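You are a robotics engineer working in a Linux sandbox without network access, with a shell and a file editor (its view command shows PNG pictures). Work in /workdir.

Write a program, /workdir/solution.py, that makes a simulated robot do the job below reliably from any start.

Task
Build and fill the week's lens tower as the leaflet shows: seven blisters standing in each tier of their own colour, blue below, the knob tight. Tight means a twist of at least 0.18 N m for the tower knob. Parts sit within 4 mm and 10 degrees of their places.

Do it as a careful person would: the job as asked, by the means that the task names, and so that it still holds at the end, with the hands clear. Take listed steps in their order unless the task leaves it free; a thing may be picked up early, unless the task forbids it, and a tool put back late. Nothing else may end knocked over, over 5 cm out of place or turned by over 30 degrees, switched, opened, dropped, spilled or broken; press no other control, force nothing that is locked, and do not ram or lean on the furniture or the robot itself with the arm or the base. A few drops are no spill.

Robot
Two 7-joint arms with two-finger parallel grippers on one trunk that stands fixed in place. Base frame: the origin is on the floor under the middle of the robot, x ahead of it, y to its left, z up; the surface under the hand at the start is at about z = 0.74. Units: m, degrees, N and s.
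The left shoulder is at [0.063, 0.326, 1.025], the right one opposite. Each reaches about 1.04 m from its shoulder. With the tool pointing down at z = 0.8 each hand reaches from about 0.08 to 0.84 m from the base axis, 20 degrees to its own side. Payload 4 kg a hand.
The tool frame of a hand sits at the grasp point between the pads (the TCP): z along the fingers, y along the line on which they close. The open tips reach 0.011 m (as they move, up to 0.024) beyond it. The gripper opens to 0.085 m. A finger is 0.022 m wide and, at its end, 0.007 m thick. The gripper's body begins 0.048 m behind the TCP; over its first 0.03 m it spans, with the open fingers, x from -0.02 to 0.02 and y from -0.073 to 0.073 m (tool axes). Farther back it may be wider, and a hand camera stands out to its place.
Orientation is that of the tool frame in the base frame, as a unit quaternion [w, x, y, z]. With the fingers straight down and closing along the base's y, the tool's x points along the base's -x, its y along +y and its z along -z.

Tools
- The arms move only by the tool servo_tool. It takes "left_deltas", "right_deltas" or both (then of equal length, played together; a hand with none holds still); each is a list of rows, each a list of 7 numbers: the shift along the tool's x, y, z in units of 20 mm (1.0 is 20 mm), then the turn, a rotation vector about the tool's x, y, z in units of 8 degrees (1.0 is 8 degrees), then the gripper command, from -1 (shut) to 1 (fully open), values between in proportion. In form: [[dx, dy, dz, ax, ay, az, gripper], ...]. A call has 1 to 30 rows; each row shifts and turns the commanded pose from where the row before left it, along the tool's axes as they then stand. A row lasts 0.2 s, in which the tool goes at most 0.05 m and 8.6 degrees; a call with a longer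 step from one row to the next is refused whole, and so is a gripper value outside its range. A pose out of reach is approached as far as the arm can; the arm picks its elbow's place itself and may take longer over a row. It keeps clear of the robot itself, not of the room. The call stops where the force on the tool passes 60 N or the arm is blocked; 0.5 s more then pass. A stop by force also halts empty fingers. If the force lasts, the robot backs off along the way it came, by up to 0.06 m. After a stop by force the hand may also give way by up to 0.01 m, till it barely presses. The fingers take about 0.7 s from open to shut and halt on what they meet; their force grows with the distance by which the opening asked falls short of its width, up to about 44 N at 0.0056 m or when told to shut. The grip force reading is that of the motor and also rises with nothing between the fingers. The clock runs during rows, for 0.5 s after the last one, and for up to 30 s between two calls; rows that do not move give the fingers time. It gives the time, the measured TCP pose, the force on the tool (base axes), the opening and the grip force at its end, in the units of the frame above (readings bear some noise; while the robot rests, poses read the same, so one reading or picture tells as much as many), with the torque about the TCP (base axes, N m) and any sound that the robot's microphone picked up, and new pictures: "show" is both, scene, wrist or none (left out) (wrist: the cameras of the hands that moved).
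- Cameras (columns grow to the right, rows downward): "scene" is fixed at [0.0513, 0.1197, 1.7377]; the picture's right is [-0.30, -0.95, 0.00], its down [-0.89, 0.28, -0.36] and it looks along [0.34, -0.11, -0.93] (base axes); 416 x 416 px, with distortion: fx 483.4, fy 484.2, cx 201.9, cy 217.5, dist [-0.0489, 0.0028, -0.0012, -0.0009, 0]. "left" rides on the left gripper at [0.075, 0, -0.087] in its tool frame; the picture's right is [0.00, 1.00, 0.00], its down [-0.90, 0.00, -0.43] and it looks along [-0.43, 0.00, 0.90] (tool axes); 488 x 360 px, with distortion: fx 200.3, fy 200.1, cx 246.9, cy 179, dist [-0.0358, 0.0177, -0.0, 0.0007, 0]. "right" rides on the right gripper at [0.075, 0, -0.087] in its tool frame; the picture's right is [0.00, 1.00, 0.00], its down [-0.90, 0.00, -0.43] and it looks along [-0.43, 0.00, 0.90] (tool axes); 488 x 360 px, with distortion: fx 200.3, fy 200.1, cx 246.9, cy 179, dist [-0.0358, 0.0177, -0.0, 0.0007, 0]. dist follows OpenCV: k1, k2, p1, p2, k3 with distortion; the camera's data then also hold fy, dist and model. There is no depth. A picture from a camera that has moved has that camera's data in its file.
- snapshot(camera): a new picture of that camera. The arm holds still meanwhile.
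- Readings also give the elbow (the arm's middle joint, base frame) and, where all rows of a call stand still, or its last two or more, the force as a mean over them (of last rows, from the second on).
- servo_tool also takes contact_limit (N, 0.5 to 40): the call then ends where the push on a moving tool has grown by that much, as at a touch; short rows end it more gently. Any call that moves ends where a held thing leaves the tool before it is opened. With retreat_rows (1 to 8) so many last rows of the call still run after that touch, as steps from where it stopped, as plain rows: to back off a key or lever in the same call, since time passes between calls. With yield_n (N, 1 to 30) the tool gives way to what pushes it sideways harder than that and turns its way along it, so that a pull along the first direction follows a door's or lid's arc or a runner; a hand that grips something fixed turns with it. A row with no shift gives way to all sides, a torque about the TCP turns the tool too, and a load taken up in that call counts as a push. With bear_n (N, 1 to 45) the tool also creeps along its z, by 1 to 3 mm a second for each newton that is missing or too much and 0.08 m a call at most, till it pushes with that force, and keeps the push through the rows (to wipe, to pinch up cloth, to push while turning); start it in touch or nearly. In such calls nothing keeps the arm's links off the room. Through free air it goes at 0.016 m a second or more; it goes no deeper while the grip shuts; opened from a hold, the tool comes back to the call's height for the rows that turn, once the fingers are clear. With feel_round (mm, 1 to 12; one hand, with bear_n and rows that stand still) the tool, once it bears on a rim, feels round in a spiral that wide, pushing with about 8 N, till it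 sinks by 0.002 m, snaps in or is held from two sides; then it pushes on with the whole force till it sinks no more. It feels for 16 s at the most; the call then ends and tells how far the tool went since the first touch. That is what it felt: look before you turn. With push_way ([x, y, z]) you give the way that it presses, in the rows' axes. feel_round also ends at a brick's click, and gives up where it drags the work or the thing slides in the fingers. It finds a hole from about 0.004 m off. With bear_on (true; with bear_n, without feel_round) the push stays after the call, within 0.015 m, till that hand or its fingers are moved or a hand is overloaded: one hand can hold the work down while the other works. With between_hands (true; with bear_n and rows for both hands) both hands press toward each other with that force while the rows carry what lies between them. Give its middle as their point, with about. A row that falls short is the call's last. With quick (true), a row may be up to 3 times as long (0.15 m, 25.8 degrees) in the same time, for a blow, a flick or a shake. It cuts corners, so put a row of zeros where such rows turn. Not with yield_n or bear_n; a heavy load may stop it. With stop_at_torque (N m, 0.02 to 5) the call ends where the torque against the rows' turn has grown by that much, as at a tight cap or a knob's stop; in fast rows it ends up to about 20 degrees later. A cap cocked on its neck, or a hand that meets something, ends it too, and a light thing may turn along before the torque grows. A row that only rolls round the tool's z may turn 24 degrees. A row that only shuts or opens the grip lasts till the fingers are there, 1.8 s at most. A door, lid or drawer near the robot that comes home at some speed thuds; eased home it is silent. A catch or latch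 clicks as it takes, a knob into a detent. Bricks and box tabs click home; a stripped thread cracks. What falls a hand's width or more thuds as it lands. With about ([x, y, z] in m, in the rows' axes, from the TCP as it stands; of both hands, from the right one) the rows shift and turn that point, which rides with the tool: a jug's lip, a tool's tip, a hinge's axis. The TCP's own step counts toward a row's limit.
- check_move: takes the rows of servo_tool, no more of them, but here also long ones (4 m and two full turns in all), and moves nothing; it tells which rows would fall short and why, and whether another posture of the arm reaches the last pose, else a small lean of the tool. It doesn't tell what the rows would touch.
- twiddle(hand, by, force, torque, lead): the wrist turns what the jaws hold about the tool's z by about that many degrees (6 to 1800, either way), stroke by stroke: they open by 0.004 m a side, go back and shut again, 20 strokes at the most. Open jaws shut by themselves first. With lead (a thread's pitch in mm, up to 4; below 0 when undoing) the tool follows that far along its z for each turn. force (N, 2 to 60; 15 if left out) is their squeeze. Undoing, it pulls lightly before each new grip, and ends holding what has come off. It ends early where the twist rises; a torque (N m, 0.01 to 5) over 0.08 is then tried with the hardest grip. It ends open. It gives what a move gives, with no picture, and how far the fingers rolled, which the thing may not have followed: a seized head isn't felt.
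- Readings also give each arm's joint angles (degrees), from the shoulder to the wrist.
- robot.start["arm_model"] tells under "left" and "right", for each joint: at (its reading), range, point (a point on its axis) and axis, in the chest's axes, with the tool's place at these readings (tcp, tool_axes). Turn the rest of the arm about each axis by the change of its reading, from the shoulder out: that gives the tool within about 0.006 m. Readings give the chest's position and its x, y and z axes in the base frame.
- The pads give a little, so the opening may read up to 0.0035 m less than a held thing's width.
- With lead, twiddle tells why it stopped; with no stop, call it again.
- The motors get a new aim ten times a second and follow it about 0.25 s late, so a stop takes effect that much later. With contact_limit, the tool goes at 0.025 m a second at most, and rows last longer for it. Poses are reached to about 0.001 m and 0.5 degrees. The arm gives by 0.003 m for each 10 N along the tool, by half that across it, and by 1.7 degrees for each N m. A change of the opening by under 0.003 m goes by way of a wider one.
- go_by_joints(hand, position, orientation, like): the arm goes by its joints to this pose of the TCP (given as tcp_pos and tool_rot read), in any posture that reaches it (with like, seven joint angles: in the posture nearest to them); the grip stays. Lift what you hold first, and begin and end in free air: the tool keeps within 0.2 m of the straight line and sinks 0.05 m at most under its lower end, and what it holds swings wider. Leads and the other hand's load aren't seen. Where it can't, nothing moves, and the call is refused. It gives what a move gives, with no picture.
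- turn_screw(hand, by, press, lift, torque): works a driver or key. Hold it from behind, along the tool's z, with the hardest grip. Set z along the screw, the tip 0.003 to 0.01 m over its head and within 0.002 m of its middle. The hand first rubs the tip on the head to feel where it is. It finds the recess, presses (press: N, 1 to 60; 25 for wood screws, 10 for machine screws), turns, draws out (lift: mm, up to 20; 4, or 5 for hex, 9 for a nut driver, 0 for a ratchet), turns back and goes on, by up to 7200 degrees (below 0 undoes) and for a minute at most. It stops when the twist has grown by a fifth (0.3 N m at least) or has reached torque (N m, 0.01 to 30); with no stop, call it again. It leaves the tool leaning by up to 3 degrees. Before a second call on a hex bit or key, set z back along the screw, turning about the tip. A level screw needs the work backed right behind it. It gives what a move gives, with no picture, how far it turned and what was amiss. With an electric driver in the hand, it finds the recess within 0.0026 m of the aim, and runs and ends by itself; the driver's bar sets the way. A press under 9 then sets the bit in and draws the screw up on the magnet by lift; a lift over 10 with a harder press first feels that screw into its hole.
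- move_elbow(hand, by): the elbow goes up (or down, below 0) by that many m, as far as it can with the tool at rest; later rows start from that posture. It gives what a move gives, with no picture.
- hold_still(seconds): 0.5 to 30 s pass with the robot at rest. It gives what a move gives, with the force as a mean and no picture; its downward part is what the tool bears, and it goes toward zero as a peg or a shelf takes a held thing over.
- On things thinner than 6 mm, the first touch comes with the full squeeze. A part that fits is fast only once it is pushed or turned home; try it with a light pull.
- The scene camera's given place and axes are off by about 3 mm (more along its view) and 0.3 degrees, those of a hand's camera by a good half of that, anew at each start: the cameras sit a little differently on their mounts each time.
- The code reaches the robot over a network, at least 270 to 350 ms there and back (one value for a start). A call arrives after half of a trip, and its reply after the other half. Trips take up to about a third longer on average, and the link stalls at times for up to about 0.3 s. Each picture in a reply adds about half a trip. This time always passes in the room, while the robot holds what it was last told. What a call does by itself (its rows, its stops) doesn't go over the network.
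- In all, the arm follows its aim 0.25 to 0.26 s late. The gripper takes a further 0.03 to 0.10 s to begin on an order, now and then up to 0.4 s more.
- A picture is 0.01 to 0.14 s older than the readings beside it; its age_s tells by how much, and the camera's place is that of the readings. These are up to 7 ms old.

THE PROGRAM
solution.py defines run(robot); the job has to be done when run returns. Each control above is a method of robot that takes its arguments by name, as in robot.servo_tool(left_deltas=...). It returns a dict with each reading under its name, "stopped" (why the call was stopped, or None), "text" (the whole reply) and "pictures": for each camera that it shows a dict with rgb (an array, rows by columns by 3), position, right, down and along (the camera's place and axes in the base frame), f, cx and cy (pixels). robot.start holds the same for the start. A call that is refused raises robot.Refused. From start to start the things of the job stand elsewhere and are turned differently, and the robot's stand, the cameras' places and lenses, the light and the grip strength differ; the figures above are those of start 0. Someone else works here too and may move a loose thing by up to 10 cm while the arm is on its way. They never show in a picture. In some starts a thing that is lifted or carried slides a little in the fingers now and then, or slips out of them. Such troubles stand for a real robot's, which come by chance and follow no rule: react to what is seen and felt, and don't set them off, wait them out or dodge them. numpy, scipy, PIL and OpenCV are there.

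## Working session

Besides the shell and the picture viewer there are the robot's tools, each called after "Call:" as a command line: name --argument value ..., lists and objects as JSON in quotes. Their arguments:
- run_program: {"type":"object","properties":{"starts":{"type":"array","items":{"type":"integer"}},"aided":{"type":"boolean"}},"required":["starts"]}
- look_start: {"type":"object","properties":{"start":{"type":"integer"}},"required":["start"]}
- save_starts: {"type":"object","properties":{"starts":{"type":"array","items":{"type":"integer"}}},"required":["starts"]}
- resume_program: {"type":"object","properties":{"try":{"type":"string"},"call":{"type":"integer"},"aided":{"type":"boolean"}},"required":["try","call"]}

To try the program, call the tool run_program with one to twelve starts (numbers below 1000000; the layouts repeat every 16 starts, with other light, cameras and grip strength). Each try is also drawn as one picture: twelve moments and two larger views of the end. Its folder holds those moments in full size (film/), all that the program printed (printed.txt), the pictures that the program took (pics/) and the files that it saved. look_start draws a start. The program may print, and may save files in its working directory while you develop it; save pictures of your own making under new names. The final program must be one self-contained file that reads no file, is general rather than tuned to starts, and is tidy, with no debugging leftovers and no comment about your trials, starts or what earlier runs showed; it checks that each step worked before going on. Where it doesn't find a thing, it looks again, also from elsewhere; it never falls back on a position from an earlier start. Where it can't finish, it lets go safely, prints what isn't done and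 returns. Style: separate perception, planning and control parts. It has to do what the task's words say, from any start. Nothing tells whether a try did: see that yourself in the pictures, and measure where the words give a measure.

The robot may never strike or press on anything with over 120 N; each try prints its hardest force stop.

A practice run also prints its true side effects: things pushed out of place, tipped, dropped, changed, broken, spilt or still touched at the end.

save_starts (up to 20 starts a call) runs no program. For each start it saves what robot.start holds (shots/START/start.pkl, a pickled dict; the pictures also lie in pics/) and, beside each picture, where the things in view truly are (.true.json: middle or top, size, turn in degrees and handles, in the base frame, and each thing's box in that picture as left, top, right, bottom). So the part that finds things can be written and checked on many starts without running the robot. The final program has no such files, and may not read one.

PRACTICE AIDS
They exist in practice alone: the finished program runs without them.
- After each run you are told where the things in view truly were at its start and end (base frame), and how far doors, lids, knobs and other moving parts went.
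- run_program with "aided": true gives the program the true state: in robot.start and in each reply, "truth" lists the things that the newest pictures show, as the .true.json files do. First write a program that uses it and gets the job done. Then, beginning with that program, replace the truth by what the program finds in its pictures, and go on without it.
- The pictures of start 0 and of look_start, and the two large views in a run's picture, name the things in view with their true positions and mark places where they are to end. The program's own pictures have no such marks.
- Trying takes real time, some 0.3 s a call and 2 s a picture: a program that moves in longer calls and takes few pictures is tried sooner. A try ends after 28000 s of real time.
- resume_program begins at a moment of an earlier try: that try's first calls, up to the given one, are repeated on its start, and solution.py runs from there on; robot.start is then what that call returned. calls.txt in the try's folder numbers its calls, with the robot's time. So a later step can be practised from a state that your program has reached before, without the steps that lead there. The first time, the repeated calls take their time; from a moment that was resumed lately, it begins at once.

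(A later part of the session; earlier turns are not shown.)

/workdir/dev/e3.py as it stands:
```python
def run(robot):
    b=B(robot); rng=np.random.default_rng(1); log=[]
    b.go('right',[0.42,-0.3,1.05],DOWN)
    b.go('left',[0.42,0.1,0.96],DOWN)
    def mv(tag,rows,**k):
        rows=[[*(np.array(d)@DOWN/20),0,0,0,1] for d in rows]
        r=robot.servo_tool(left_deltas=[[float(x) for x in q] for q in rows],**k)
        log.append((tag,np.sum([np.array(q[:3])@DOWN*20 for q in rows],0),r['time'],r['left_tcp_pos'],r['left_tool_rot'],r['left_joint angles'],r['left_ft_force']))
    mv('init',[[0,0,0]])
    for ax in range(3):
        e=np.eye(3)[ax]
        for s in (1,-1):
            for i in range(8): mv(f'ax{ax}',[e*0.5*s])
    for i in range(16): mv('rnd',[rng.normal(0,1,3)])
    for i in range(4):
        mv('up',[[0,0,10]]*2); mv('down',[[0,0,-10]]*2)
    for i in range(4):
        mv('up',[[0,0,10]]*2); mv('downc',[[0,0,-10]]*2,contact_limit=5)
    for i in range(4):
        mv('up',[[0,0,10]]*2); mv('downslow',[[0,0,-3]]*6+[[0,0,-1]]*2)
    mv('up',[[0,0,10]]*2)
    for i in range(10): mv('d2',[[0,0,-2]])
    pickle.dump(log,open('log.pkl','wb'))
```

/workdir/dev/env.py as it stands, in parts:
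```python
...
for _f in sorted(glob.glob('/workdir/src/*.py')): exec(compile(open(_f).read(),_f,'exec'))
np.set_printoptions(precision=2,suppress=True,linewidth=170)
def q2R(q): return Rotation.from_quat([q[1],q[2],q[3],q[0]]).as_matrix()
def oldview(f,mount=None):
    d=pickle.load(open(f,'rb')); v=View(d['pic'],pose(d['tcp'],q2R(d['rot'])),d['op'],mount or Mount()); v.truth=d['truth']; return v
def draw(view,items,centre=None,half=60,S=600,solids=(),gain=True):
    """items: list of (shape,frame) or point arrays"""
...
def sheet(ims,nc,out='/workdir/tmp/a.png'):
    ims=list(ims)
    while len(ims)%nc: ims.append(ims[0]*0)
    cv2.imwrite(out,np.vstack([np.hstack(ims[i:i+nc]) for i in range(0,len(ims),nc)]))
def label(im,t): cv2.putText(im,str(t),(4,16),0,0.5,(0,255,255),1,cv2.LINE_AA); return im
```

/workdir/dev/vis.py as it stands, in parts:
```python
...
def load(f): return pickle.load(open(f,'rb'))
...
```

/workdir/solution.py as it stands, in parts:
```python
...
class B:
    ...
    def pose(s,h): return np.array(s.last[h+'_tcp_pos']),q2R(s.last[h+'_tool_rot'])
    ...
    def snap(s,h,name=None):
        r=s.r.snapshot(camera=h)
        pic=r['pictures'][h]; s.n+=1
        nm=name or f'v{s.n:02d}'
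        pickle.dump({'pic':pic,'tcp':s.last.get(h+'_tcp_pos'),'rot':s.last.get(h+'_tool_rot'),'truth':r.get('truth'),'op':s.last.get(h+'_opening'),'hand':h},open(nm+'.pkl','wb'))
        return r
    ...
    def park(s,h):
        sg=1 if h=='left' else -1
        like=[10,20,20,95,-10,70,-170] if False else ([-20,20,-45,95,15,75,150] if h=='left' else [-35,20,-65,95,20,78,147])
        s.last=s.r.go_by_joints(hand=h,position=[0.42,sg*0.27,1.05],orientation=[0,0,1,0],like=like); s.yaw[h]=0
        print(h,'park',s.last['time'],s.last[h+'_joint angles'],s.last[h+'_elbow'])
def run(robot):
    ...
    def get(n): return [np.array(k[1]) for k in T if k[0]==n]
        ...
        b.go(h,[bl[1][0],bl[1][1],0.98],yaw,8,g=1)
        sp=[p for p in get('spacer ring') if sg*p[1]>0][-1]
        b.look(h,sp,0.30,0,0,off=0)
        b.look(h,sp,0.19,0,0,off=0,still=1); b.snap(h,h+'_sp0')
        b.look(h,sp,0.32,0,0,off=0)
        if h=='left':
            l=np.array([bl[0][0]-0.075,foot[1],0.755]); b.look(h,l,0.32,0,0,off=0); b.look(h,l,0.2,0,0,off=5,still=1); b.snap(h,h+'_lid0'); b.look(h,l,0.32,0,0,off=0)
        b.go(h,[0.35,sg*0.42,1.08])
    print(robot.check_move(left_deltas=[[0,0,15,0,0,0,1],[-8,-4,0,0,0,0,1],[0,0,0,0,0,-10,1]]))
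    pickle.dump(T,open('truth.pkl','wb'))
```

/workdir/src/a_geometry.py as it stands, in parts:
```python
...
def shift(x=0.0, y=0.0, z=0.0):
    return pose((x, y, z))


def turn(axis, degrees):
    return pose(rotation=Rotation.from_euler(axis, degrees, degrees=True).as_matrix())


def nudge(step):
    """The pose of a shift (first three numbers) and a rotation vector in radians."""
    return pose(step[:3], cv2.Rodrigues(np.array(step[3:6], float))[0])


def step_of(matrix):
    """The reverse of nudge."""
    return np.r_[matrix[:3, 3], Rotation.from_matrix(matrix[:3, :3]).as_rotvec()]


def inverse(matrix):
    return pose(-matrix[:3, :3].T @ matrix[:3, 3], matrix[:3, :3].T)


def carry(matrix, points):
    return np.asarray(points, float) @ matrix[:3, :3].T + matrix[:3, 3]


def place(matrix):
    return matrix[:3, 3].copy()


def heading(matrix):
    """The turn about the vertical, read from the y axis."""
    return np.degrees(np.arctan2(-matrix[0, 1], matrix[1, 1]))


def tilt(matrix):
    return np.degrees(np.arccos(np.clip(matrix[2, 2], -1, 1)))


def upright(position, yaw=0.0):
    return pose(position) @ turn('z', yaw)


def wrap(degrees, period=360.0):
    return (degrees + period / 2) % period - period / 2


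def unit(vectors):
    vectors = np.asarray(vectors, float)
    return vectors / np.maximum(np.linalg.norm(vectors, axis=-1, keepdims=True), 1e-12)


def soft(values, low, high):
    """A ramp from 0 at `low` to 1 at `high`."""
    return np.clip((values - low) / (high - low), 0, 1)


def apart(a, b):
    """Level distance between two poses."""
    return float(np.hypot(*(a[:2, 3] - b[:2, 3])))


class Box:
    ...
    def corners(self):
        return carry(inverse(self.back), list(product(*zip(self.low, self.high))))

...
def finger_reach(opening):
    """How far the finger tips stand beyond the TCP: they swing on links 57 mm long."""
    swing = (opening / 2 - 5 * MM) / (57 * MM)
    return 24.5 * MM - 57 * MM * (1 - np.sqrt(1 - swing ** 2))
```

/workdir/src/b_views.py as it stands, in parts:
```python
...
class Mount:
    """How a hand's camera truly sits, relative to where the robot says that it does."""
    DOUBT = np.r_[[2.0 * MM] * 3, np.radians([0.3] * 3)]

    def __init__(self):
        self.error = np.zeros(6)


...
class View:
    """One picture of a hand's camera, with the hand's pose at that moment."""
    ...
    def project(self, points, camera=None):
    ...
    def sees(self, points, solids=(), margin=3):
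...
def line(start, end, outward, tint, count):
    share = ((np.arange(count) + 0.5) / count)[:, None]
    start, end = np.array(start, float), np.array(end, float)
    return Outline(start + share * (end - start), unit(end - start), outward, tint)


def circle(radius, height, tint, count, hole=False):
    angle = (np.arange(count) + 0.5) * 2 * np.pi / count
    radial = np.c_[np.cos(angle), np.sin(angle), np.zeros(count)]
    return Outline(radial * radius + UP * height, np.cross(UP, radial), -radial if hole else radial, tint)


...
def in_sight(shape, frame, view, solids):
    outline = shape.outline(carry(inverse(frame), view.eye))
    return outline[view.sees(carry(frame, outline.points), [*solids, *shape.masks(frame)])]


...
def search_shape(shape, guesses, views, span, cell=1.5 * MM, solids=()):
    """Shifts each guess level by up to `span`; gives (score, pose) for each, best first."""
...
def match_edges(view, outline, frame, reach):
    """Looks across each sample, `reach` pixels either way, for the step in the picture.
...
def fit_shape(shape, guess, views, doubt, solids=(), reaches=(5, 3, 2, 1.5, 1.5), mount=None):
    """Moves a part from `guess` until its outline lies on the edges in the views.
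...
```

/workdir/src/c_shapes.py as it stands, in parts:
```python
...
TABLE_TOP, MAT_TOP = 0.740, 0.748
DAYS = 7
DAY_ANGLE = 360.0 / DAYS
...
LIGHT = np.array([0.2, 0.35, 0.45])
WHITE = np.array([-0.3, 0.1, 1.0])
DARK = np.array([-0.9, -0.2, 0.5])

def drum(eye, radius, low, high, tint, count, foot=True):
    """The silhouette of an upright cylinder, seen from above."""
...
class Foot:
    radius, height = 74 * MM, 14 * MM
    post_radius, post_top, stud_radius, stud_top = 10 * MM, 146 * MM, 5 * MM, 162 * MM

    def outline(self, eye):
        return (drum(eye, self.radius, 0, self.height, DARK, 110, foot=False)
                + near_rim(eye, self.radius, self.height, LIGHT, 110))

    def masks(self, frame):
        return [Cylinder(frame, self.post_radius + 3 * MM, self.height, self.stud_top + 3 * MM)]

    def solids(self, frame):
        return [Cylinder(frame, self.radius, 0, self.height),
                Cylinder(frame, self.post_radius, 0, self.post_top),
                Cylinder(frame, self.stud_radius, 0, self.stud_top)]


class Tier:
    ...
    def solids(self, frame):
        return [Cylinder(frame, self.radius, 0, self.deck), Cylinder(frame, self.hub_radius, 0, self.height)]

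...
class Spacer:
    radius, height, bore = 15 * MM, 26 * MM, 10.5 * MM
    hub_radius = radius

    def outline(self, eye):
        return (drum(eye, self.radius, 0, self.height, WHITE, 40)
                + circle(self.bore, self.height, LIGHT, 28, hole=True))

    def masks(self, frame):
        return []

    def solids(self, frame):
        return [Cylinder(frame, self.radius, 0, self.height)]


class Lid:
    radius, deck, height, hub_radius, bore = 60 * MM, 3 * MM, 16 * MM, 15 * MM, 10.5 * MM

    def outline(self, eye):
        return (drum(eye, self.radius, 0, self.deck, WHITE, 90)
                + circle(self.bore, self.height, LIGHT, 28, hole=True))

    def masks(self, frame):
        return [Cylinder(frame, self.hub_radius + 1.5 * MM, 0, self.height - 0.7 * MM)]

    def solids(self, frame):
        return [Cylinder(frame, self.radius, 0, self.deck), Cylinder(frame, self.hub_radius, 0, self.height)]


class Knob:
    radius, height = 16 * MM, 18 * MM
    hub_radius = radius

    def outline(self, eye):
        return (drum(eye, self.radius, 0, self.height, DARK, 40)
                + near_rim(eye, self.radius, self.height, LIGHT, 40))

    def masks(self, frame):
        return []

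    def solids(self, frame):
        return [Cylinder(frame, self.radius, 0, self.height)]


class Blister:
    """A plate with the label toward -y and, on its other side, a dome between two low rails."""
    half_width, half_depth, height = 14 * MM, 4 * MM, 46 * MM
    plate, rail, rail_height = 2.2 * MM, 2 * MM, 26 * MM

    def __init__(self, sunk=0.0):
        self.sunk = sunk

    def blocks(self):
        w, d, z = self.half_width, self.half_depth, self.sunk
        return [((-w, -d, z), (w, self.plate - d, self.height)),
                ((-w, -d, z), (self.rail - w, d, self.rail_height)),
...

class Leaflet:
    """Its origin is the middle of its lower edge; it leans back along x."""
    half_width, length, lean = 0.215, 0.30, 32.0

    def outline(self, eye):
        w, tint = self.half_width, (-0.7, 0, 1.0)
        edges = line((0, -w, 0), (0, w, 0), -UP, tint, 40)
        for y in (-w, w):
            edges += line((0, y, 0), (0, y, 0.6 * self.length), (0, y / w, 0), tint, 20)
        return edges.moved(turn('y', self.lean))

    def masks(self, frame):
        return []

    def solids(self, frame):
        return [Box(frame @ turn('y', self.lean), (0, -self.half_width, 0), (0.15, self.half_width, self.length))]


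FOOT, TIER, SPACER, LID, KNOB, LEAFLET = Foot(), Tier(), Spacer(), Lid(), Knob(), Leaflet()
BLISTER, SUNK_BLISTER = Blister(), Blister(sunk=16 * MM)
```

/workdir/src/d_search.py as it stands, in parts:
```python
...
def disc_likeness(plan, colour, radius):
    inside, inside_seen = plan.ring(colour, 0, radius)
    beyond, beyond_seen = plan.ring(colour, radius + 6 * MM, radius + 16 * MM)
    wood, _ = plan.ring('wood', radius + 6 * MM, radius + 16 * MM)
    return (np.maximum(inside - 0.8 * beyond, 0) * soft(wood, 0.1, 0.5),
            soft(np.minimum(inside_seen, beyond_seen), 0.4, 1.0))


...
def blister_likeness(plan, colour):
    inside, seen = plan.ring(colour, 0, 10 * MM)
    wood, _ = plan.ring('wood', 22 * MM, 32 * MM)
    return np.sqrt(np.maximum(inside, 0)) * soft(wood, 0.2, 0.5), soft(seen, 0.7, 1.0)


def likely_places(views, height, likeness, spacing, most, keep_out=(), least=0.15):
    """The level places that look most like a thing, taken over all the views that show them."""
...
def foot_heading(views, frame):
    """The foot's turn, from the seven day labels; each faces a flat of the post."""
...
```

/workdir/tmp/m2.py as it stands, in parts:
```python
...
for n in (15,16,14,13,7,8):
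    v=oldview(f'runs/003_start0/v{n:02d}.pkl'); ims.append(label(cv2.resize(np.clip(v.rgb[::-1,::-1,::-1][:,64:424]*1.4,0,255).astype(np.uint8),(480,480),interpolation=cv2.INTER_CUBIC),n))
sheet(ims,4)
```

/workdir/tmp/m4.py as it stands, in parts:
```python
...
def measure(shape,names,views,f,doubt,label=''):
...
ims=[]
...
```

View /workdir/tmp/a.png

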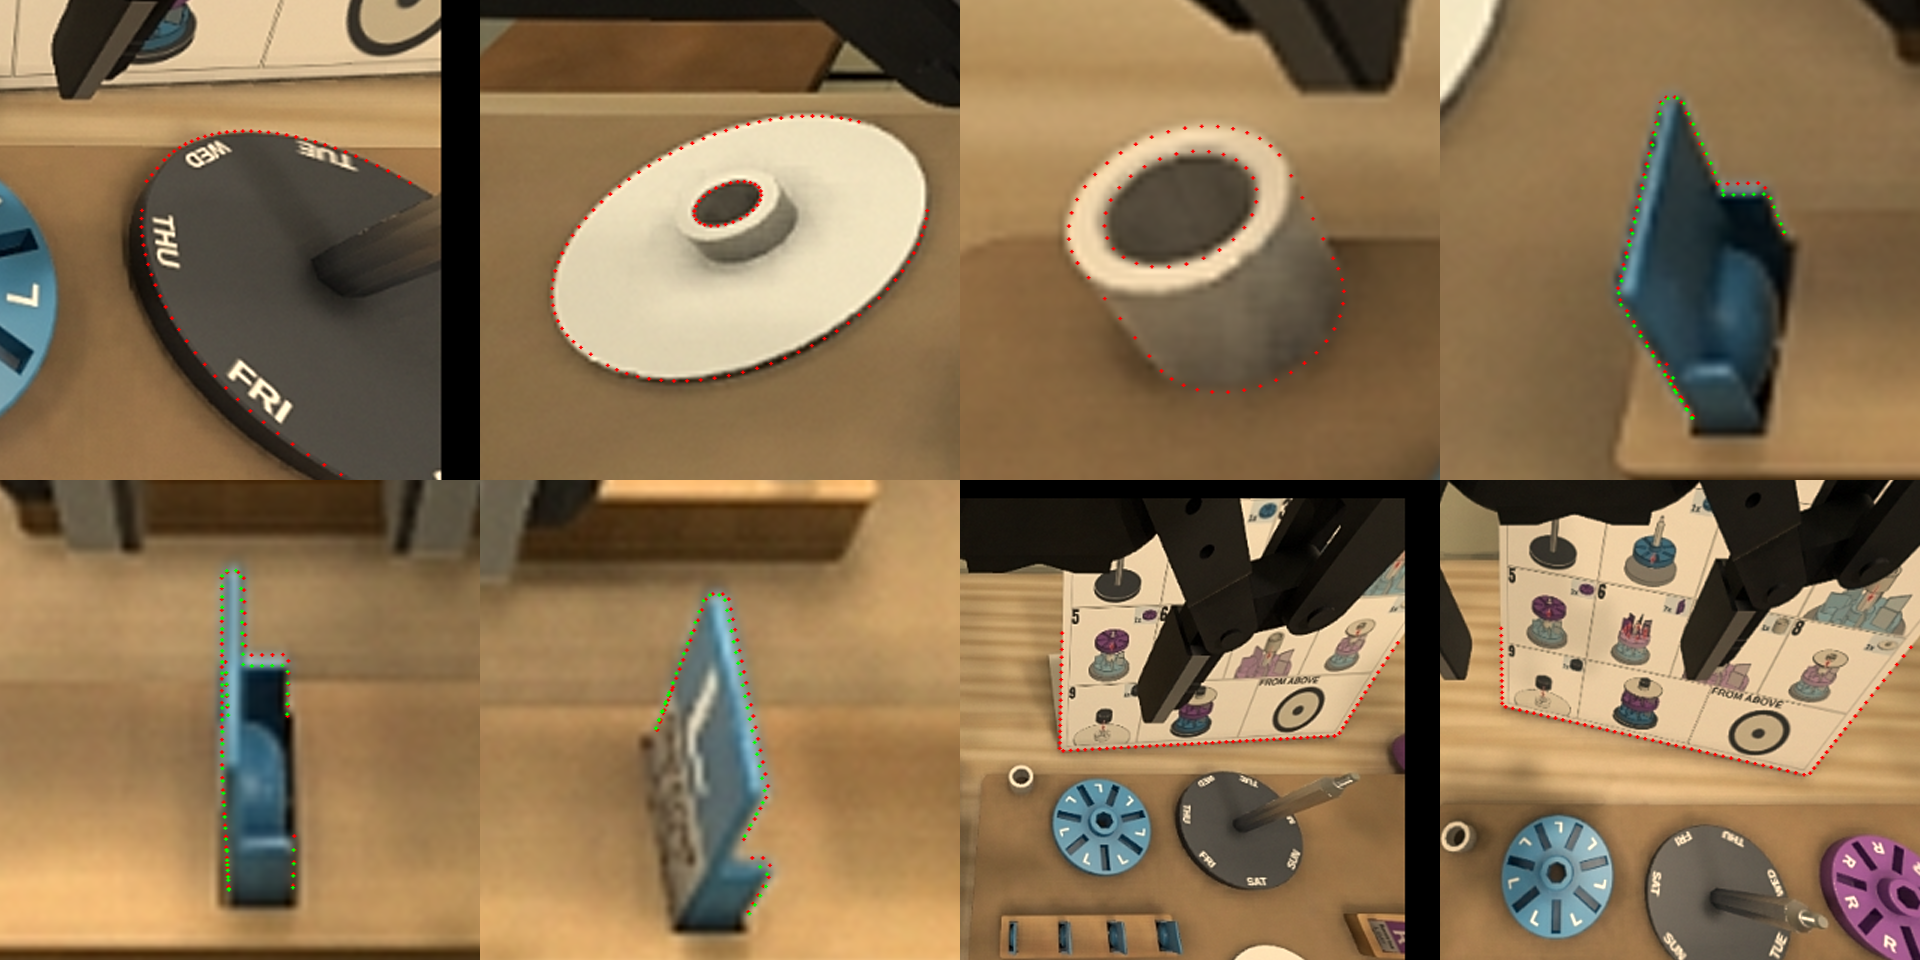

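```bash
cd /workdir && python - <<'E'
s=open('src/c_shapes.py').read()
s=s.replace("radius, height = 74 * MM, 14 * MM","radius, height = 74.2 * MM, 16 * MM")
s=s.replace("radius, deck, height, hub_radius, bore = 60 * MM, 3 * MM, 16 * MM, 15 * MM, 10.5 * MM","radius, deck, height, hub_radius, bore = 58.5 * MM, 4 * MM, 16 * MM, 15 * MM, 10.3 * MM")
s=s.replace('''        return (drum(eye, self.radius, 0, self.deck, WHITE, 90)
''','''        return (circle(self.radius, self.deck, WHITE, 90)
''')
s=s.replace("radius, height, bore = 15 * MM, 26 * MM, 10.5 * MM","radius, height, bore = 15.3 * MM, 26 * MM, 10.4 * MM")
s=s.replace("drum(eye, self.radius, 0, self.height, WHITE, 40)","drum(eye, self.radius, 0, self.height, PALE, 40)")
s=s.replace("DARK = np","PALE = np.array([-0.7, 0.0, 1.2])\nDARK = np")
s=s.replace("2.2 * MM, 2 * MM, 26 * MM","2.4 * MM, 2 * MM, 28 * MM").replace("half_width, half_depth, height = 14 * MM","half_width, half_depth, height = 13.8 * MM")
s=s.replace("0.215, 0.30, 32.0","0.212, 0.30, 30.0").replace("w, tint = self.half_width, (-0.7, 0, 1.0)","w, tint = self.half_width, PALE")
open('src/c_shapes.py','w').write(s)
E
cat > tmp/m5.py <<'E'
exec(open('/workdir/dev/env.py').read())
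import re
def ba(vs,objs,view_sig,iters=(5,3,2,1.5)):
    no=len(objs); nv=len(vs); x=np.zeros(6+6*no+6*nv)
    sc=np.r_[Mount.DOUBT,np.tile(np.r_[[.01]*3,np.radians([2,2,10])],no),np.tile(view_sig,nv)]
    base=[v.stated.copy() for v in vs]; T=[v.tool for v in vs]
    def cam(i,x): 
        p=x*sc; d=p[6+6*no+6*i:][:6]; return shift(*place(T[i]))@nudge(d)@shift(*-place(T[i]))@base[i]@nudge(p[:6])
    def ob(j,x): return objs[j][1]@nudge((x*sc)[6+6*j:12+6*j])
    for reach in iters:
        M=[]
        for i,v in enumerate(vs):
            v.stated=cam(i,x)
            for j,(sh,_) in enumerate(objs):
                o=in_sight(sh,ob(j,x),v,[s for k in range(no) if k!=j for s in objs[k][0].solids(ob(k,x))])
                if len(o.points)>20:
                    fo,n,sg=match_edges(v,o,ob(j,x),reach); k=sg>0.02; M.append((i,j,o.points[k],fo[k],n[k]))
        for _ in range(3):
            H=np.eye(len(x)); g=x.copy(); R=[]
            for i,j,P,fo,n in M:
                f=lambda x:((vs[i].project(carry(ob(j,x),P),cam(i,x))-fo)*n).sum(1)
                r=f(x); idx=np.r_[0:6,6+6*j:12+6*j,6+6*no+6*i:12+6*no+6*i]; J=[]
                for a in idx: y=x.copy(); y[a]+=1e-3; J.append((f(y)-r)/1e-3)
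                J=np.array(J).T; w=1/(1+(r/(0.3*reach))**2)**2/0.25
                H[np.ix_(idx,idx)]+=J.T@(J*w[:,None]); g[idx]+=J.T@(w*r); R.append(r)
            x-=np.linalg.solve(H,g)
    for v,b in zip(vs,base): v.stated=b
    R=np.concatenate(R); p=x*sc
    return p[:6],[ob(j,x) for j in range(no)],p[6+6*no:].reshape(-1,6),np.median(np.abs(R)),(np.abs(R)<0.5).mean()
if __name__=='__main__':
  for st in [12,7,11,4]:
    names='survey0.3 survey0.5 tier0 tier1 tier2 tier3 tier4 foot0 foot1 bl0 sp0 lid0'.split()
    vs=[oldview(f'runs/006_start{st}/left_{n}.pkl') for n in names]
    p=likely_places(vs[:2],0.766,lambda pl:disc_likeness(pl,'blue',0.058),0.1,1)[0]
    objs=[(TIER,search_shape(TIER,[upright([*p,0.748],a) for a in np.arange(0,51,5.1)],vs[2:3],0.009)[0][1])]
    for sh,c,z in((FOOT,'dark',0.764),(LID,'white',0.752)):
        p=likely_places(vs[:2],z,lambda pl:disc_likeness(pl,c,sh.radius),0.1,1)[0]; objs.append((sh,fit_shape(sh,upright([*p,0.748]),vs[:2],(.01,.01,1e-4,.1,.1,.1)).pose))
    for sig in (1e-6,1):
        m,O,D,mad,sh=ba(vs,objs,np.r_[[1.5e-3]*3,np.radians([0.15]*3)]*sig)
        print(st,'mount',m[:3]*1e3,np.degrees(m[3:]),'mad %.3f in %.2f'%(mad,sh),'z',[round(o[2,3]*1e3,1) for o in O],'tilt',[round(tilt(o),2) for o in O])
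    print('   rms view offs',np.sqrt((D**2).mean(0))*np.r_[[1e3]*3,[57.3]*3])
    if st in(12,7):
        for n,d in zip(names,D): print('    ',n,d[:3]*1e3,np.degrees(d[3:]))
E
time python tmp/m5.py | sed 's/np.float64//g'; grep '^left t' runs/006_start12/printed.txt | sed -e 's/ F .*//' -e 's/left t //' | cut -c1-90 | head -22
```

```text
12 mount [ 0.1   0.51 -0.12] [-0.2  -0.11  0.17] mad 0.146 in 0.93 z [(747.6), (747.4), (748.8)] tilt [(0.43), (1.02), (0.35)]
12 mount [0.2  0.45 0.01] [-0.17 -0.11  0.06] mad 0.124 in 0.91 z [(747.3), (747.3), (747.9)] tilt [(0.36), (0.69), (0.06)]
   rms view offs [0.28 0.46 0.25 0.07 0.03 0.05]
     survey0.3 [-0.41 -0.13  0.34] [ 0.01 -0.    0.03]
     survey0.5 [ 0.5   0.64 -0.06] [-0.09  0.03 -0.04]
     tier0 [0.07 0.67 0.3 ] [-0.08  0.01 -0.02]
     tier1 [-0.28 -0.05  0.32] [-0.   -0.04  0.1 ]
     tier2 [ 0.35  0.36 -0.09] [0.04 0.06 0.01]
     tier3 [-0.2  -0.04 -0.08] [-0.08 -0.03 -0.01]
     tier4 [0.   0.17 0.19] [-0.   -0.02  0.04]
     foot0 [ 0.09 -0.89 -0.1 ] [ 0.16 -0.   -0.06]
     foot1 [ 0.35 -0.16 -0.21] [0.07 0.04 0.  ]
     bl0 [-0.39  0.36 -0.58] [-0.05 -0.05 -0.  ]
     sp0 [-0.07 -0.18  0.01] [-0.    0.01 -0.  ]
     lid0 [-0.11 -0.71 -0.  ] [ 0.04 -0.02 -0.09]
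7 mount [0.98 1.52 0.2 ] [-0.28  0.07  0.18] mad 0.172 in 0.89 z [(748.1), (747.6), (749.1)] tilt [(0.39), (0.62), (0.08)]
7 mount [1.38 1.32 0.42] [-0.27 -0.    0.06] mad 0.151 in 0.88 z [(747.9), (747.4), (748.2)] tilt [(0.37), (0.52), (0.07)]
   rms view offs [0.25 0.43 0.32 0.07 0.07 0.07]
     survey0.3 [0.08 0.07 0.12] [ 0.03 -0.03 -0.02]
     survey0.5 [0.13 0.35 0.04] [ 0.    0.03 -0.04]
     tier0 [0.2  0.48 0.04] [-0.08  0.   -0.02]
     tier1 [-0.29 -0.26  0.54] [ 0.05 -0.08  0.13]
     tier2 [ 0.31 -0.11 -0.28] [ 0.06  0.06 -0.04]
     tier3 [-0.32  0.2  -0.15] [-0.1  -0.02 -0.01]
     tier4 [ 0.1  -0.15 -0.01] [-0.06 -0.02  0.09]
     foot0 [-0.03 -0.84 -0.32] [ 0.12  0.02 -0.03]
     foot1 [ 0.36 -0.12 -0.34] [ 0.06  0.07 -0.03]
     bl0 [-0.49  0.11  0.26] [ 0.01 -0.11 -0.03]
     sp0 [-0.21  0.8   0.55] [-0.14  0.15  0.07]
     lid0 [-0.05 -0.63 -0.46] [-0.01 -0.05 -0.12]
11 mount [ 1.41 -0.81 -2.04] [-0.18 -0.14 -0.15] mad 0.150 in 0.88 z [(748.1), (748.0), (748.8)] tilt [(0.33), (0.19), (0.11)]
11 mount [ 1.8  -1.35 -1.2 ] [-0.2  -0.21 -0.14] mad 0.107 in 0.92 z [(746.9), (746.9), (747.3)] tilt [(0.23), (0.23), (0.09)]
   rms view offs [0.28 0.52 0.19 0.09 0.06 0.05]
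4 mount [ 0.75  2.27 -0.92] [-0.16  0.03 -0.03] mad 0.293 in 0.74 z [(747.8), (747.6), (749.2)] tilt [(0.33), (1.01), (0.91)]
4 mount [1.04 1.93 0.38] [-0.13 -0.02 -0.05] mad 0.229 in 0.81 z [(747.1), (747.6), (749.0)] tilt [(0.51), (0.94), (0.56)]
   rms view offs [0.32 0.27 0.69 0.08 0.04 0.09]
5.6 want [0.375 0.2   1.033] 0 0 err [-0.1 -1.   0.8] [-0.2  0.2  0. ]
8.4 want [0.575 0.2   1.033] 0 0 err [ 0.5  0.2 -2.4] [0.  0.2 0. ]
12.0 want [0.35 0.42 1.08] 0 0 err [0.3 0.7 1.3] [-0.1 -0.5  0. ]
22.7 want [0.5739 0.216  0.9421] 0 0 err [-1.   0.5 -0.8] [0.3 0.  0. ]
24.9 want [0.5803 0.216  0.85  ] 0 10 err [ 1.3 -1.7  0.3] [-0.1 -0.1  0.2]
27.1 want [0.5718 0.216  0.9519] 0 0 err [ 0.5  0.7 -0.1] [-0.2  0.1 -0.3]
30.6 want [0.555  0.2328 0.9519] 90 0 err [-1.7  1.  -0.8] [0.2 0.2 0.3]
34.6 want [0.4753 0.216  0.9349] 180 -20 err [1.  1.1 0.5] [-0.1 -0.4 -0.2]
38.5 want [0.555  0.1992 0.9519] 270 0 err [-1.1 -0.4  0.3] [0.  0.2 0.2]
42.5 want [0.4721 0.05   0.9719] 180 0 err [ 0.6 -0.5 -2.8] [ 0.2  0.1 -0.2]
46.5 want [0.521  0.0989 0.9719] 90 0 err [-0.8  0.4  0.3] [-0.  -0.2  0. ]
50.2 want [0.426 0.217 0.98 ] 180 8 err [-1.3  0.2  1.5] [-0.1 -0.2  0.4]
52.1 want [0.426 0.217 0.85 ] 180 8 err [ 2.3 -0.5 -1.5] [-0.   0.3 -0.3]
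54.4 want [0.426 0.217 0.98 ] 180 8 err [-2.3  1.   2.3] [-0.1 -0.2  0.2]
59.9 want [0.38  0.331 0.974] 0 0 err [ 0.2 -0.5 -1.1] [ 0.1  0.  -0.2]
61.6 want [0.38  0.331 0.864] 0 0 err [-1.6  0.4  0.9] [ 0.   0.2 -0.1]
63.8 want [0.38  0.331 0.994] 0 0 err [-0.5 -0.9  0.8] [-0.1  0.   0.2]
67.0 want [0.426 0.05  0.988] 0 0 err [ 2.9  1.8 -1.6] [-0.1 -0.1  0.3]
69.6 want [0.4086 0.05   0.8672] 0 0 err [ 0.1 -1.8  1. ] [ 0.   0.  -0.2]
72.1 want [0.426 0.05  0.988] 0 0 err [ 0.  -1.   0.4] [ 0.1  0.1 -0.1]
75.8 want [0.35 0.42 1.08] 0 0 err [-2.4  1.6 -0.9] [-0.1 -0.1 -0.1]
real	0m23.830s
user	0m23.981s
sys	0m0.183s
```

```bash
cd /workdir && sed -i 's/DOUBT = np.r_\[\[2.0 \* MM\] \* 3, np.radians(\[0.3\] \* 3)\]/DOUBT = np.r_[[1.5 * MM] * 3, np.radians([0.15] * 3)]/' src/b_views.py && cat > tmp/m6.py <<'E'
src=open('/workdir/tmp/m4.py').read(); exec(src[:src.index('ims=[]')])
m=Mount(); ims=[]
vs=[oldview(f'runs/003_start0/v{n:02d}.pkl',m) for n in (15,16,17,18)]
vs=[v for v in vs]
p=likely_places(vs[:2],0.757,lambda pl:disc_likeness(pl,'dark',0.015),0.03,1)[0]
G=[shift(*p,z+0.009)@turn('z',a)@turn('y',t)@shift(z=-0.009) for z in (0.741,0.745,0.749) for a,t in [(0,0)]+[(a,t) for a in range(0,360,45) for t in (12,24)]]
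g=search_shape(KNOB,G,vs[:2],0.008)[0]
sh,fr=measure(KNOB,['radius','height'],vs[:2],g[1],(.005,.005,.005,5,5,1e-3),'knob0'); ims+=[draw(v,[(sh,fr)],half=35,S=380) for v in vs[:2]]
for st in (4,7,8,9,11,12,14,22,2,5,17):
    m=Mount(); vs=[oldview(f,m) for f in sorted(glob.glob(f'runs/006_start{st}/right_*.pkl'))]
    sv=[v for v,f in zip(vs,sorted(glob.glob(f'runs/006_start{st}/right_*.pkl'))) if 'survey' in f]
    p=likely_places(sv,0.757,lambda pl:disc_likeness(pl,'dark',0.015),0.03,1)[0]
    near=sorted([v for v in vs if v.sees(np.array([[*p,0.757]]),margin=20)[0]],key=lambda v:np.linalg.norm(v.eye-[*p,0.757]))[:4]
    G=[shift(*p,z+0.009)@turn('z',a)@turn('y',t)@shift(z=-0.009) for z in (0.741,0.745,0.749) for a,t in [(0,0)]+[(a,t) for a in range(0,360,45) for t in (15,)]]
    g=search_shape(KNOB,G,near,0.008)[0]
    sh,fr=measure(KNOB,['radius','height'],near,g[1],(.005,.005,.005,5,5,1e-3),f'knob{st}'); ims.append(label(draw(near[0],[(sh,fr)],half=28,S=380),st))
sheet(ims[:10],5)
E
time python tmp/m6.py
```

```text
knob0 pos [ 550.05 -259.18  751.48] tilt 6.0 sh 0.97 {'radius': 15.9, 'height': 15.6}
knob4 pos [288.06 -45.07 745.27] tilt 1.3 sh 0.91 {'radius': 15.7, 'height': 18.1}
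knob7 pos [ 602.51 -202.1   735.35] tilt 4.7 sh 1.00 {'radius': 16.0, 'height': 17.0}
knob8 pos [ 488.   -294.35  743.09] tilt 1.5 sh 0.98 {'radius': 15.7, 'height': 18.7}
knob9 pos [ 272.92 -146.52  745.1 ] tilt 2.3 sh 0.89 {'radius': 16.0, 'height': 18.8}
knob11 pos [ 541.31 -429.35  737.01] tilt 1.0 sh 0.96 {'radius': 15.6, 'height': 18.9}
knob12 pos [ 428.54 -312.1   739.94] tilt 1.9 sh 0.96 {'radius': 15.6, 'height': 18.5}
knob14 pos [ 664.8  -316.92  737.25] tilt 1.2 sh 0.92 {'radius': 15.6, 'height': 18.8}
knob22 pos [211.82 -71.7  742.41] tilt 40.4 sh 0.04 {'radius': 47.6, 'height': 13.9}
knob2 pos [ 337.3  -308.5   744.45] tilt 1.3 sh 0.87 {'radius': 15.8, 'height': 18.0}
knob5 pos [ 302.31 -306.34  747.09] tilt 1.5 sh 0.97 {'radius': 15.9, 'height': 18.6}
knob17 pos [ 361.11 -271.99  745.17] tilt 24.6 sh 0.63 {'radius': 15.4, 'height': 20.5}
real	0m14.320s
user	0m14.346s
sys	0m0.275s
```

View /workdir/tmp/a.png

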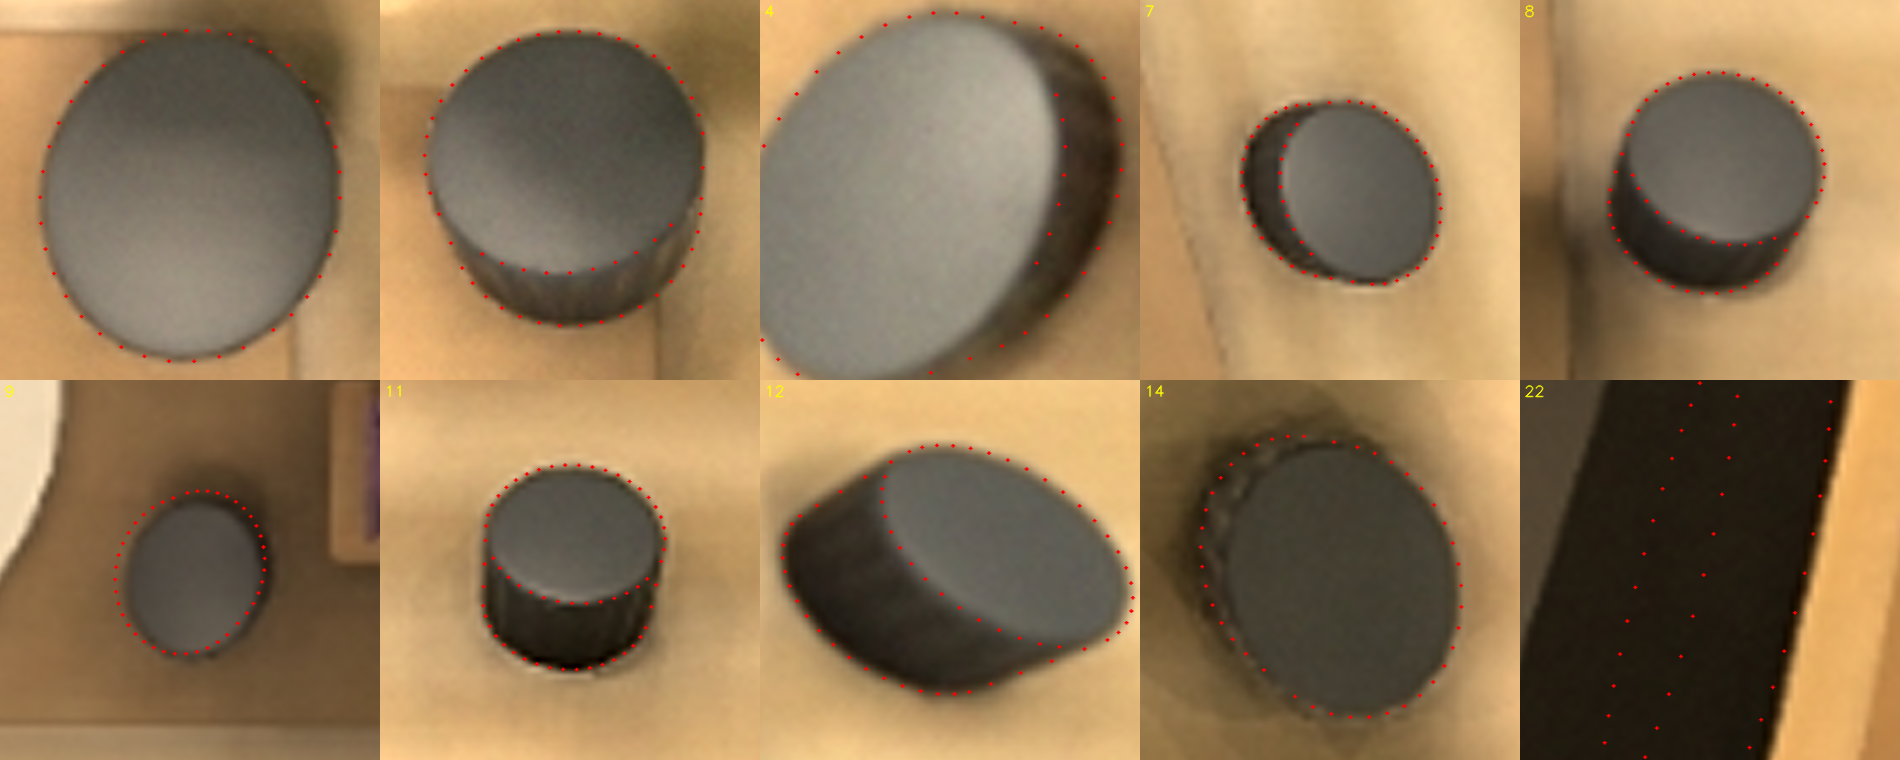

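```bash
cd /workdir && df -h . | tail -1 && ls runs/006_start2/pics | head -5 && head -5 runs/006_start2/calls.txt | cut -c1-200 && du -sh runs/006_start2/pics runs/006_start2/film && cat >> src/d_search.py <<'E'

def nearest_views(views, position, most):
    """The views that show a place from closest by."""
    point = np.array([[position[0], position[1], MAT_TOP + 0.015]])
    showing = [view for view in views if view.sees(point, margin=25)[0]]
    return sorted(showing, key=lambda view: np.linalg.norm(view.eye - point))[:most]


def resting_guesses(shape, position):
    """The ways in which a part may rest at a place; a small one may lean on the mat's edge."""
    on_mat = shift(position[0], position[1], MAT_TOP)
    if shape is TIER:
        return [on_mat @ turn('z', yaw) for yaw in np.arange(0, DAY_ANGLE, DAY_ANGLE / 8)]
    if shape not in (SPACER, KNOB):
        return [on_mat]
    middle = shift(z=shape.height / 2)
    leaning = [on_mat @ shift(z=-2 * MM) @ middle @ turn('z', way) @ turn('y', 22) @ turn('z', -way)
               @ inverse(middle) for way in range(0, 360, 45)]
    return [on_mat, shift(z=TABLE_TOP - MAT_TOP) @ on_mat, *leaning]


def fit_resting(shape, guess, views, solids=()):
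    """Fits a part in all its freedoms, then lays it flat where it is nearly so."""
    small = shape.radius < 0.03
    lean, spin = (8 if small else 3), (5 if shape is TIER else 1e-3)
    fit = fit_shape(shape, guess, views, (4 * MM, 4 * MM, 3 * MM, lean, lean, spin), solids, (4, 3, 2, 1.5))
    if tilt(fit.pose) > (8 if small else 2.5):
        return fit
    x, y, z = place(fit.pose)
    flat = upright((x, y, MAT_TOP if z > (MAT_TOP + TABLE_TOP) / 2 else TABLE_TOP), heading(fit.pose))
    return fit_level(shape, flat, views, solids, (2, 1.5))


def fit_level(shape, guess, views, solids=(), reaches=(4, 2, 1.5)):
    """Fits only where a part stands on its support, and how it is turned."""
    spin = 1e-3 if shape in (FOOT, SPACER, LID, KNOB) else 5
    return fit_shape(shape, guess, views, (4 * MM, 4 * MM, 1e-5, 1e-3, 1e-3, spin), solids, reaches)


def recognise_at(shape, position, views, solids=(), span=9 * MM):
    """Gives (score, fit) for a round part near a place, or None."""
    views = nearest_views(views, position, 3)
    if not views:
        return None
    score, guess = search_shape(shape, resting_guesses(shape, position), views, span, solids=solids)[0]
    if score < 0.3:
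        return None
    fit = fit_resting(shape, guess, views, solids)
    note('recognise', type(shape).__name__, len(views), 'score %.2f share %.2f' % (score, fit.share), brief(fit.pose))  #D
    return (score * fit.share, fit) if fit.share > 0.5 else None


def find_round(shape, colour, views, others=(), count=1):
    """The poses of the `count` best round parts of that shape and colour that the views show."""
    small = shape.radius < 0.03
    likeness = spacer_likeness if shape is SPACER else lambda plan: disc_likeness(plan, colour, shape.radius)
    height = MAT_TOP + {SPACER: 0.020, KNOB: 0.008, LID: 0.004}.get(shape, 0.016)
    keep_out = [(other.pose, other.shape.radius) for other in others if hasattr(other.shape, 'radius')]
    solids = [solid for other in others for solid in other.solids()]
    places = likely_places(views, height, likeness, 1.8 * shape.radius, count + (4 if small else 1), keep_out)
    found = [result for result in (recognise_at(shape, at, views, solids) for at in places) if result]
    return [fit.pose for _, fit in sorted(found, key=lambda result: -result[0])[:count]]


def find_leaflet(views, foot):
    guesses = [upright((foot[0, 3] + 0.18, foot[1, 3], TABLE_TOP + 4 * MM), yaw) for yaw in np.arange(-24, 25, 2)]
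    guess = search_shape(LEAFLET, guesses, views, 0.12, 5 * MM)[0][1]
    fit = fit_level(LEAFLET, guess, views)
    return fit.pose if fit.share > 0.5 else None


RACK_FLOOR = MAT_TOP + 4 * MM


def find_blisters(colour, views, others):
    """The poses of the blisters of that colour that stand in their racks."""
    keep_out = [(other.pose, other.shape.radius + 0.012) for other in others if hasattr(other.shape, 'radius')]
    solids = [solid for other in others for solid in other.solids()]
    found = []
    for at in likely_places(views, RACK_FLOOR + 0.032, lambda plan: blister_likeness(plan, colour),
                            30 * MM, 12, keep_out):
        near = nearest_views(views, at, 3)
        for yaws in ((0, 180), np.arange(15, 360, 15)):
            guesses = [upright((*at, RACK_FLOOR), yaw) for yaw in yaws]
            score, guess = search_shape(SUNK_BLISTER, guesses, near, 12 * MM, solids=solids)[0]
            fit = fit_level(SUNK_BLISTER, guess, near, solids)
            note('blister?', colour, 'score %.2f share %.2f' % (score, fit.share), brief(fit.pose))  #D
            if score > 0.4 and fit.share > 0.55:
                if all(apart(fit.pose, other) > 0.02 for other in found):
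                    found.append(fit.pose)
                break
        if len(found) == DAYS:
            break
    return found


class Part:
    """A thing on the table, and where it was seen last."""

    def __init__(self, name, shape, colour, frame):
        self.name, self.shape, self.colour, self.pose = name, shape, colour, frame

    def solids(self):
        return self.shape.solids(self.pose)

E
python - <<'E'
s=open('/workdir/src/c_shapes.py').read()
s=s.replace('''class Leaflet:''','''class BlisterFace:
    """What a hand's camera sees of the blister that it holds: the shaded side of the near rail."""

    def outline(self, eye):
        x, y, top, gap = Blister.half_width, Blister.half_depth, Blister.rail_height, 1.2 * MM
        return (line((x, -y, gap), (x, -y, top), (0, -1, 0), -LIGHT, 12)
                + line((x, y, gap), (x, y, top - gap), (0, 1, 0), -LIGHT, 12)
                + line((x, gap - y, 0), (x, y - gap, 0), -UP, -LIGHT, 8))

    def masks(self, frame):
        return []


class Rack:
    """The length of rack that belongs to one blister, in that blister's frame."""

    def solids(self, frame):
        return [Box(frame, (-0.023, -0.028, -4 * MM), (0.023, 0.028, 15 * MM))]


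class Leaflet:''')
s=s.replace("BLISTER, SUNK_BLISTER = Blister(), Blister(sunk=16 * MM)","BLISTER, SUNK_BLISTER, BLISTER_FACE, RACK = Blister(), Blister(sunk=16 * MM), BlisterFace(), Rack()")
s=s.replace("radius, height = 16 * MM, 18 * MM","radius, height = 15.8 * MM, 18 * MM")
open('/workdir/src/c_shapes.py','w').write(s)
E
cat > src/e_planning.py <<'E'

# ======================================================================================
# Planning
# ======================================================================================

DOWN = pose(rotation=np.diag([-1.0, 1.0, -1.0]))
CAMERA_SEAT = np.array([0.075, 0.0, -0.087])
PAD_HALF = 11 * MM
UPPER_ARM, FOREARM, WRIST = 0.421, 0.314, 0.310
ROW_TURN = 8.0


def attitude(yaw, lean=0.0):
    """The tool pointing down, its camera behind that heading, and leaning toward its camera."""
    return turn('z', yaw) @ turn('y', -lean) @ DOWN


def look_pose(target, distance, yaw, lean=0.0, slant=10.0):
    """The tool's pose that has `target` in the camera's view, `slant` degrees off the fingers' way."""
    axes = attitude(yaw, lean)
    sight = np.array([-np.sin(np.radians(slant)), 0, np.cos(np.radians(slant))])
    return pose(np.asarray(target) - carry(axes, sight * distance + CAMERA_SEAT)) @ axes


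def pinch(width, floor, lean):
    """The tool's pose, in a part's frame, that holds it with the pads' lowest edge at `floor`."""
    tip, axes = finger_reach(width), attitude(0, lean)
    touch = carry(axes, (6 * MM * np.sin(np.radians(lean)), 0, tip - 5 * MM))
    lowest = min(carry(axes, (x, 0, tip))[2] for x in (-PAD_HALF, PAD_HALF))
    return shift(-touch[0], 0, floor - lowest) @ axes


def hand_points(opening):
    """Points on the skin of the gripper, its camera and the wrist, in the tool's frame."""
    tip, inner = finger_reach(opening), opening / 2
    xs = (-PAD_HALF, 0, PAD_HALF)
    half = [*product(xs, (inner, inner + 8 * MM), (tip, tip - 0.012)),
            *product(xs, (inner, inner + 0.015), (tip - 0.02, tip - 0.037)),
            *product((-0.02, 0, 0.02), (inner + 0.005, inner + 0.026), (tip - 0.045,)),
            *product((-0.02, 0, 0.02), np.linspace(0, max(0.05, inner + 0.031), 6), (-0.048, -0.063, -0.078))]
    around = np.radians(np.arange(0, 360, 22.5))
    body = [(radius * np.cos(a), radius * np.sin(a), z) for a in around
            for radius, z in ((0.038, -0.08), (0.04, -0.10), (0.046, -0.13), (0.048, -0.17), (0.048, -0.22))]
    camera = CAMERA_SEAT + np.array(list(product((-0.02, 0, 0.02), (-0.022, 0, 0.022), (-0.03, 0.005))))
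    return np.vstack([half, np.array(half) * (1, -1, 1), body, camera])


def skin_points(shape):
    """Points round the underside of a part, in its own frame."""
    if isinstance(shape, Blister):
        return Box(pose(), (-0.014, -0.004, 0), (0.014, 0.004, shape.height)).corners()
    return np.vstack([circle(shape.radius * share, 0, LIGHT, 20).points for share in (0.3, 0.65, 1)])


def clearance(tools, points, solids):
    """The least gap between the points, carried through those poses, and the solids."""
    cloud = np.vstack([carry(tool, points) for tool in tools])
    return min([solid.distance(cloud).min() for solid in solids], default=1.0)


def shoulder(side):
    return np.array([0.063, side * 0.328, 1.025])


def wound_yaw(tool, side, present=None):
    """The tool's heading, counted on so that the last joint stays within its range."""
    way = place(tool) - shoulder(side)
    seam = np.degrees(np.arctan2(way[1], way[0]))
    wound = (side * (heading(tool) - seam)) % 360
    if present is not None:
        for other in (wound - 360, wound + 360):
            if -12 < other < 372 and abs(seam + side * other - present) < 180:
                wound = other
    return seam + side * wound


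def strain(tool, side):
    """0 for a pose that the arm takes with ease; it grows toward the limits of the joints."""
    wrist = carry(tool, (0, 0, -WRIST))
    span = np.linalg.norm(wrist - shoulder(side))
    way = (wrist - shoulder(side)) / span
    along = np.clip((UPPER_ARM ** 2 - FOREARM ** 2 + span ** 2) / (2 * span), 0, UPPER_ARM)
    elbow = shoulder(side) + along * way + np.sqrt(UPPER_ARM ** 2 - along ** 2) * unit(UP - way[2] * way)
    forearm = unit(wrist - elbow)
    bend = np.degrees(np.arccos(np.clip(forearm @ tool[:3, 2], -1, 1)))
    offset = place(tool) - shoulder(side)
    seam = abs(wrap(heading(tool) - np.degrees(np.arctan2(offset[1], offset[0]))))
    return float(3 * soft(span, 0.29, 0.24) + 3 * soft(span, 0.67, 0.73) + 2 * soft(bend, 40, 15)
                 + 3 * soft(bend, 98, 117) + soft(seam, 35, 0))


def between(start, start_yaw, end, end_yaw, step, swing=ROW_TURN):
    """Poses a row apart on the straight way from one pose to another."""
    first, last = (turn('z', -yaw)[:3, :3] @ tool[:3, :3] for tool, yaw in ((start, start_yaw), (end, end_yaw)))
    rest = Rotation.from_matrix(first.T @ last).as_rotvec()
    way = place(end) - place(start)
    count = max(1, int(np.ceil(max(np.linalg.norm(way) / step,
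                                   (abs(end_yaw - start_yaw) + np.degrees(np.linalg.norm(rest))) / swing))))
    return [upright(place(start) + way * share, start_yaw + (end_yaw - start_yaw) * share)
            @ pose(rotation=first) @ nudge(np.r_[0, 0, 0, rest * share])
            for share in np.arange(1, count + 1) / count]


def at_height(tool, height):
    return shift(z=height - tool[2, 3]) @ tool


def plan_route(start, start_yaw, end, end_yaw, points, solids, step):
    """Up, across at the lowest height that is clear of the solids, and down; None if none is."""
    lowest = max(start[2, 3], end[2, 3])
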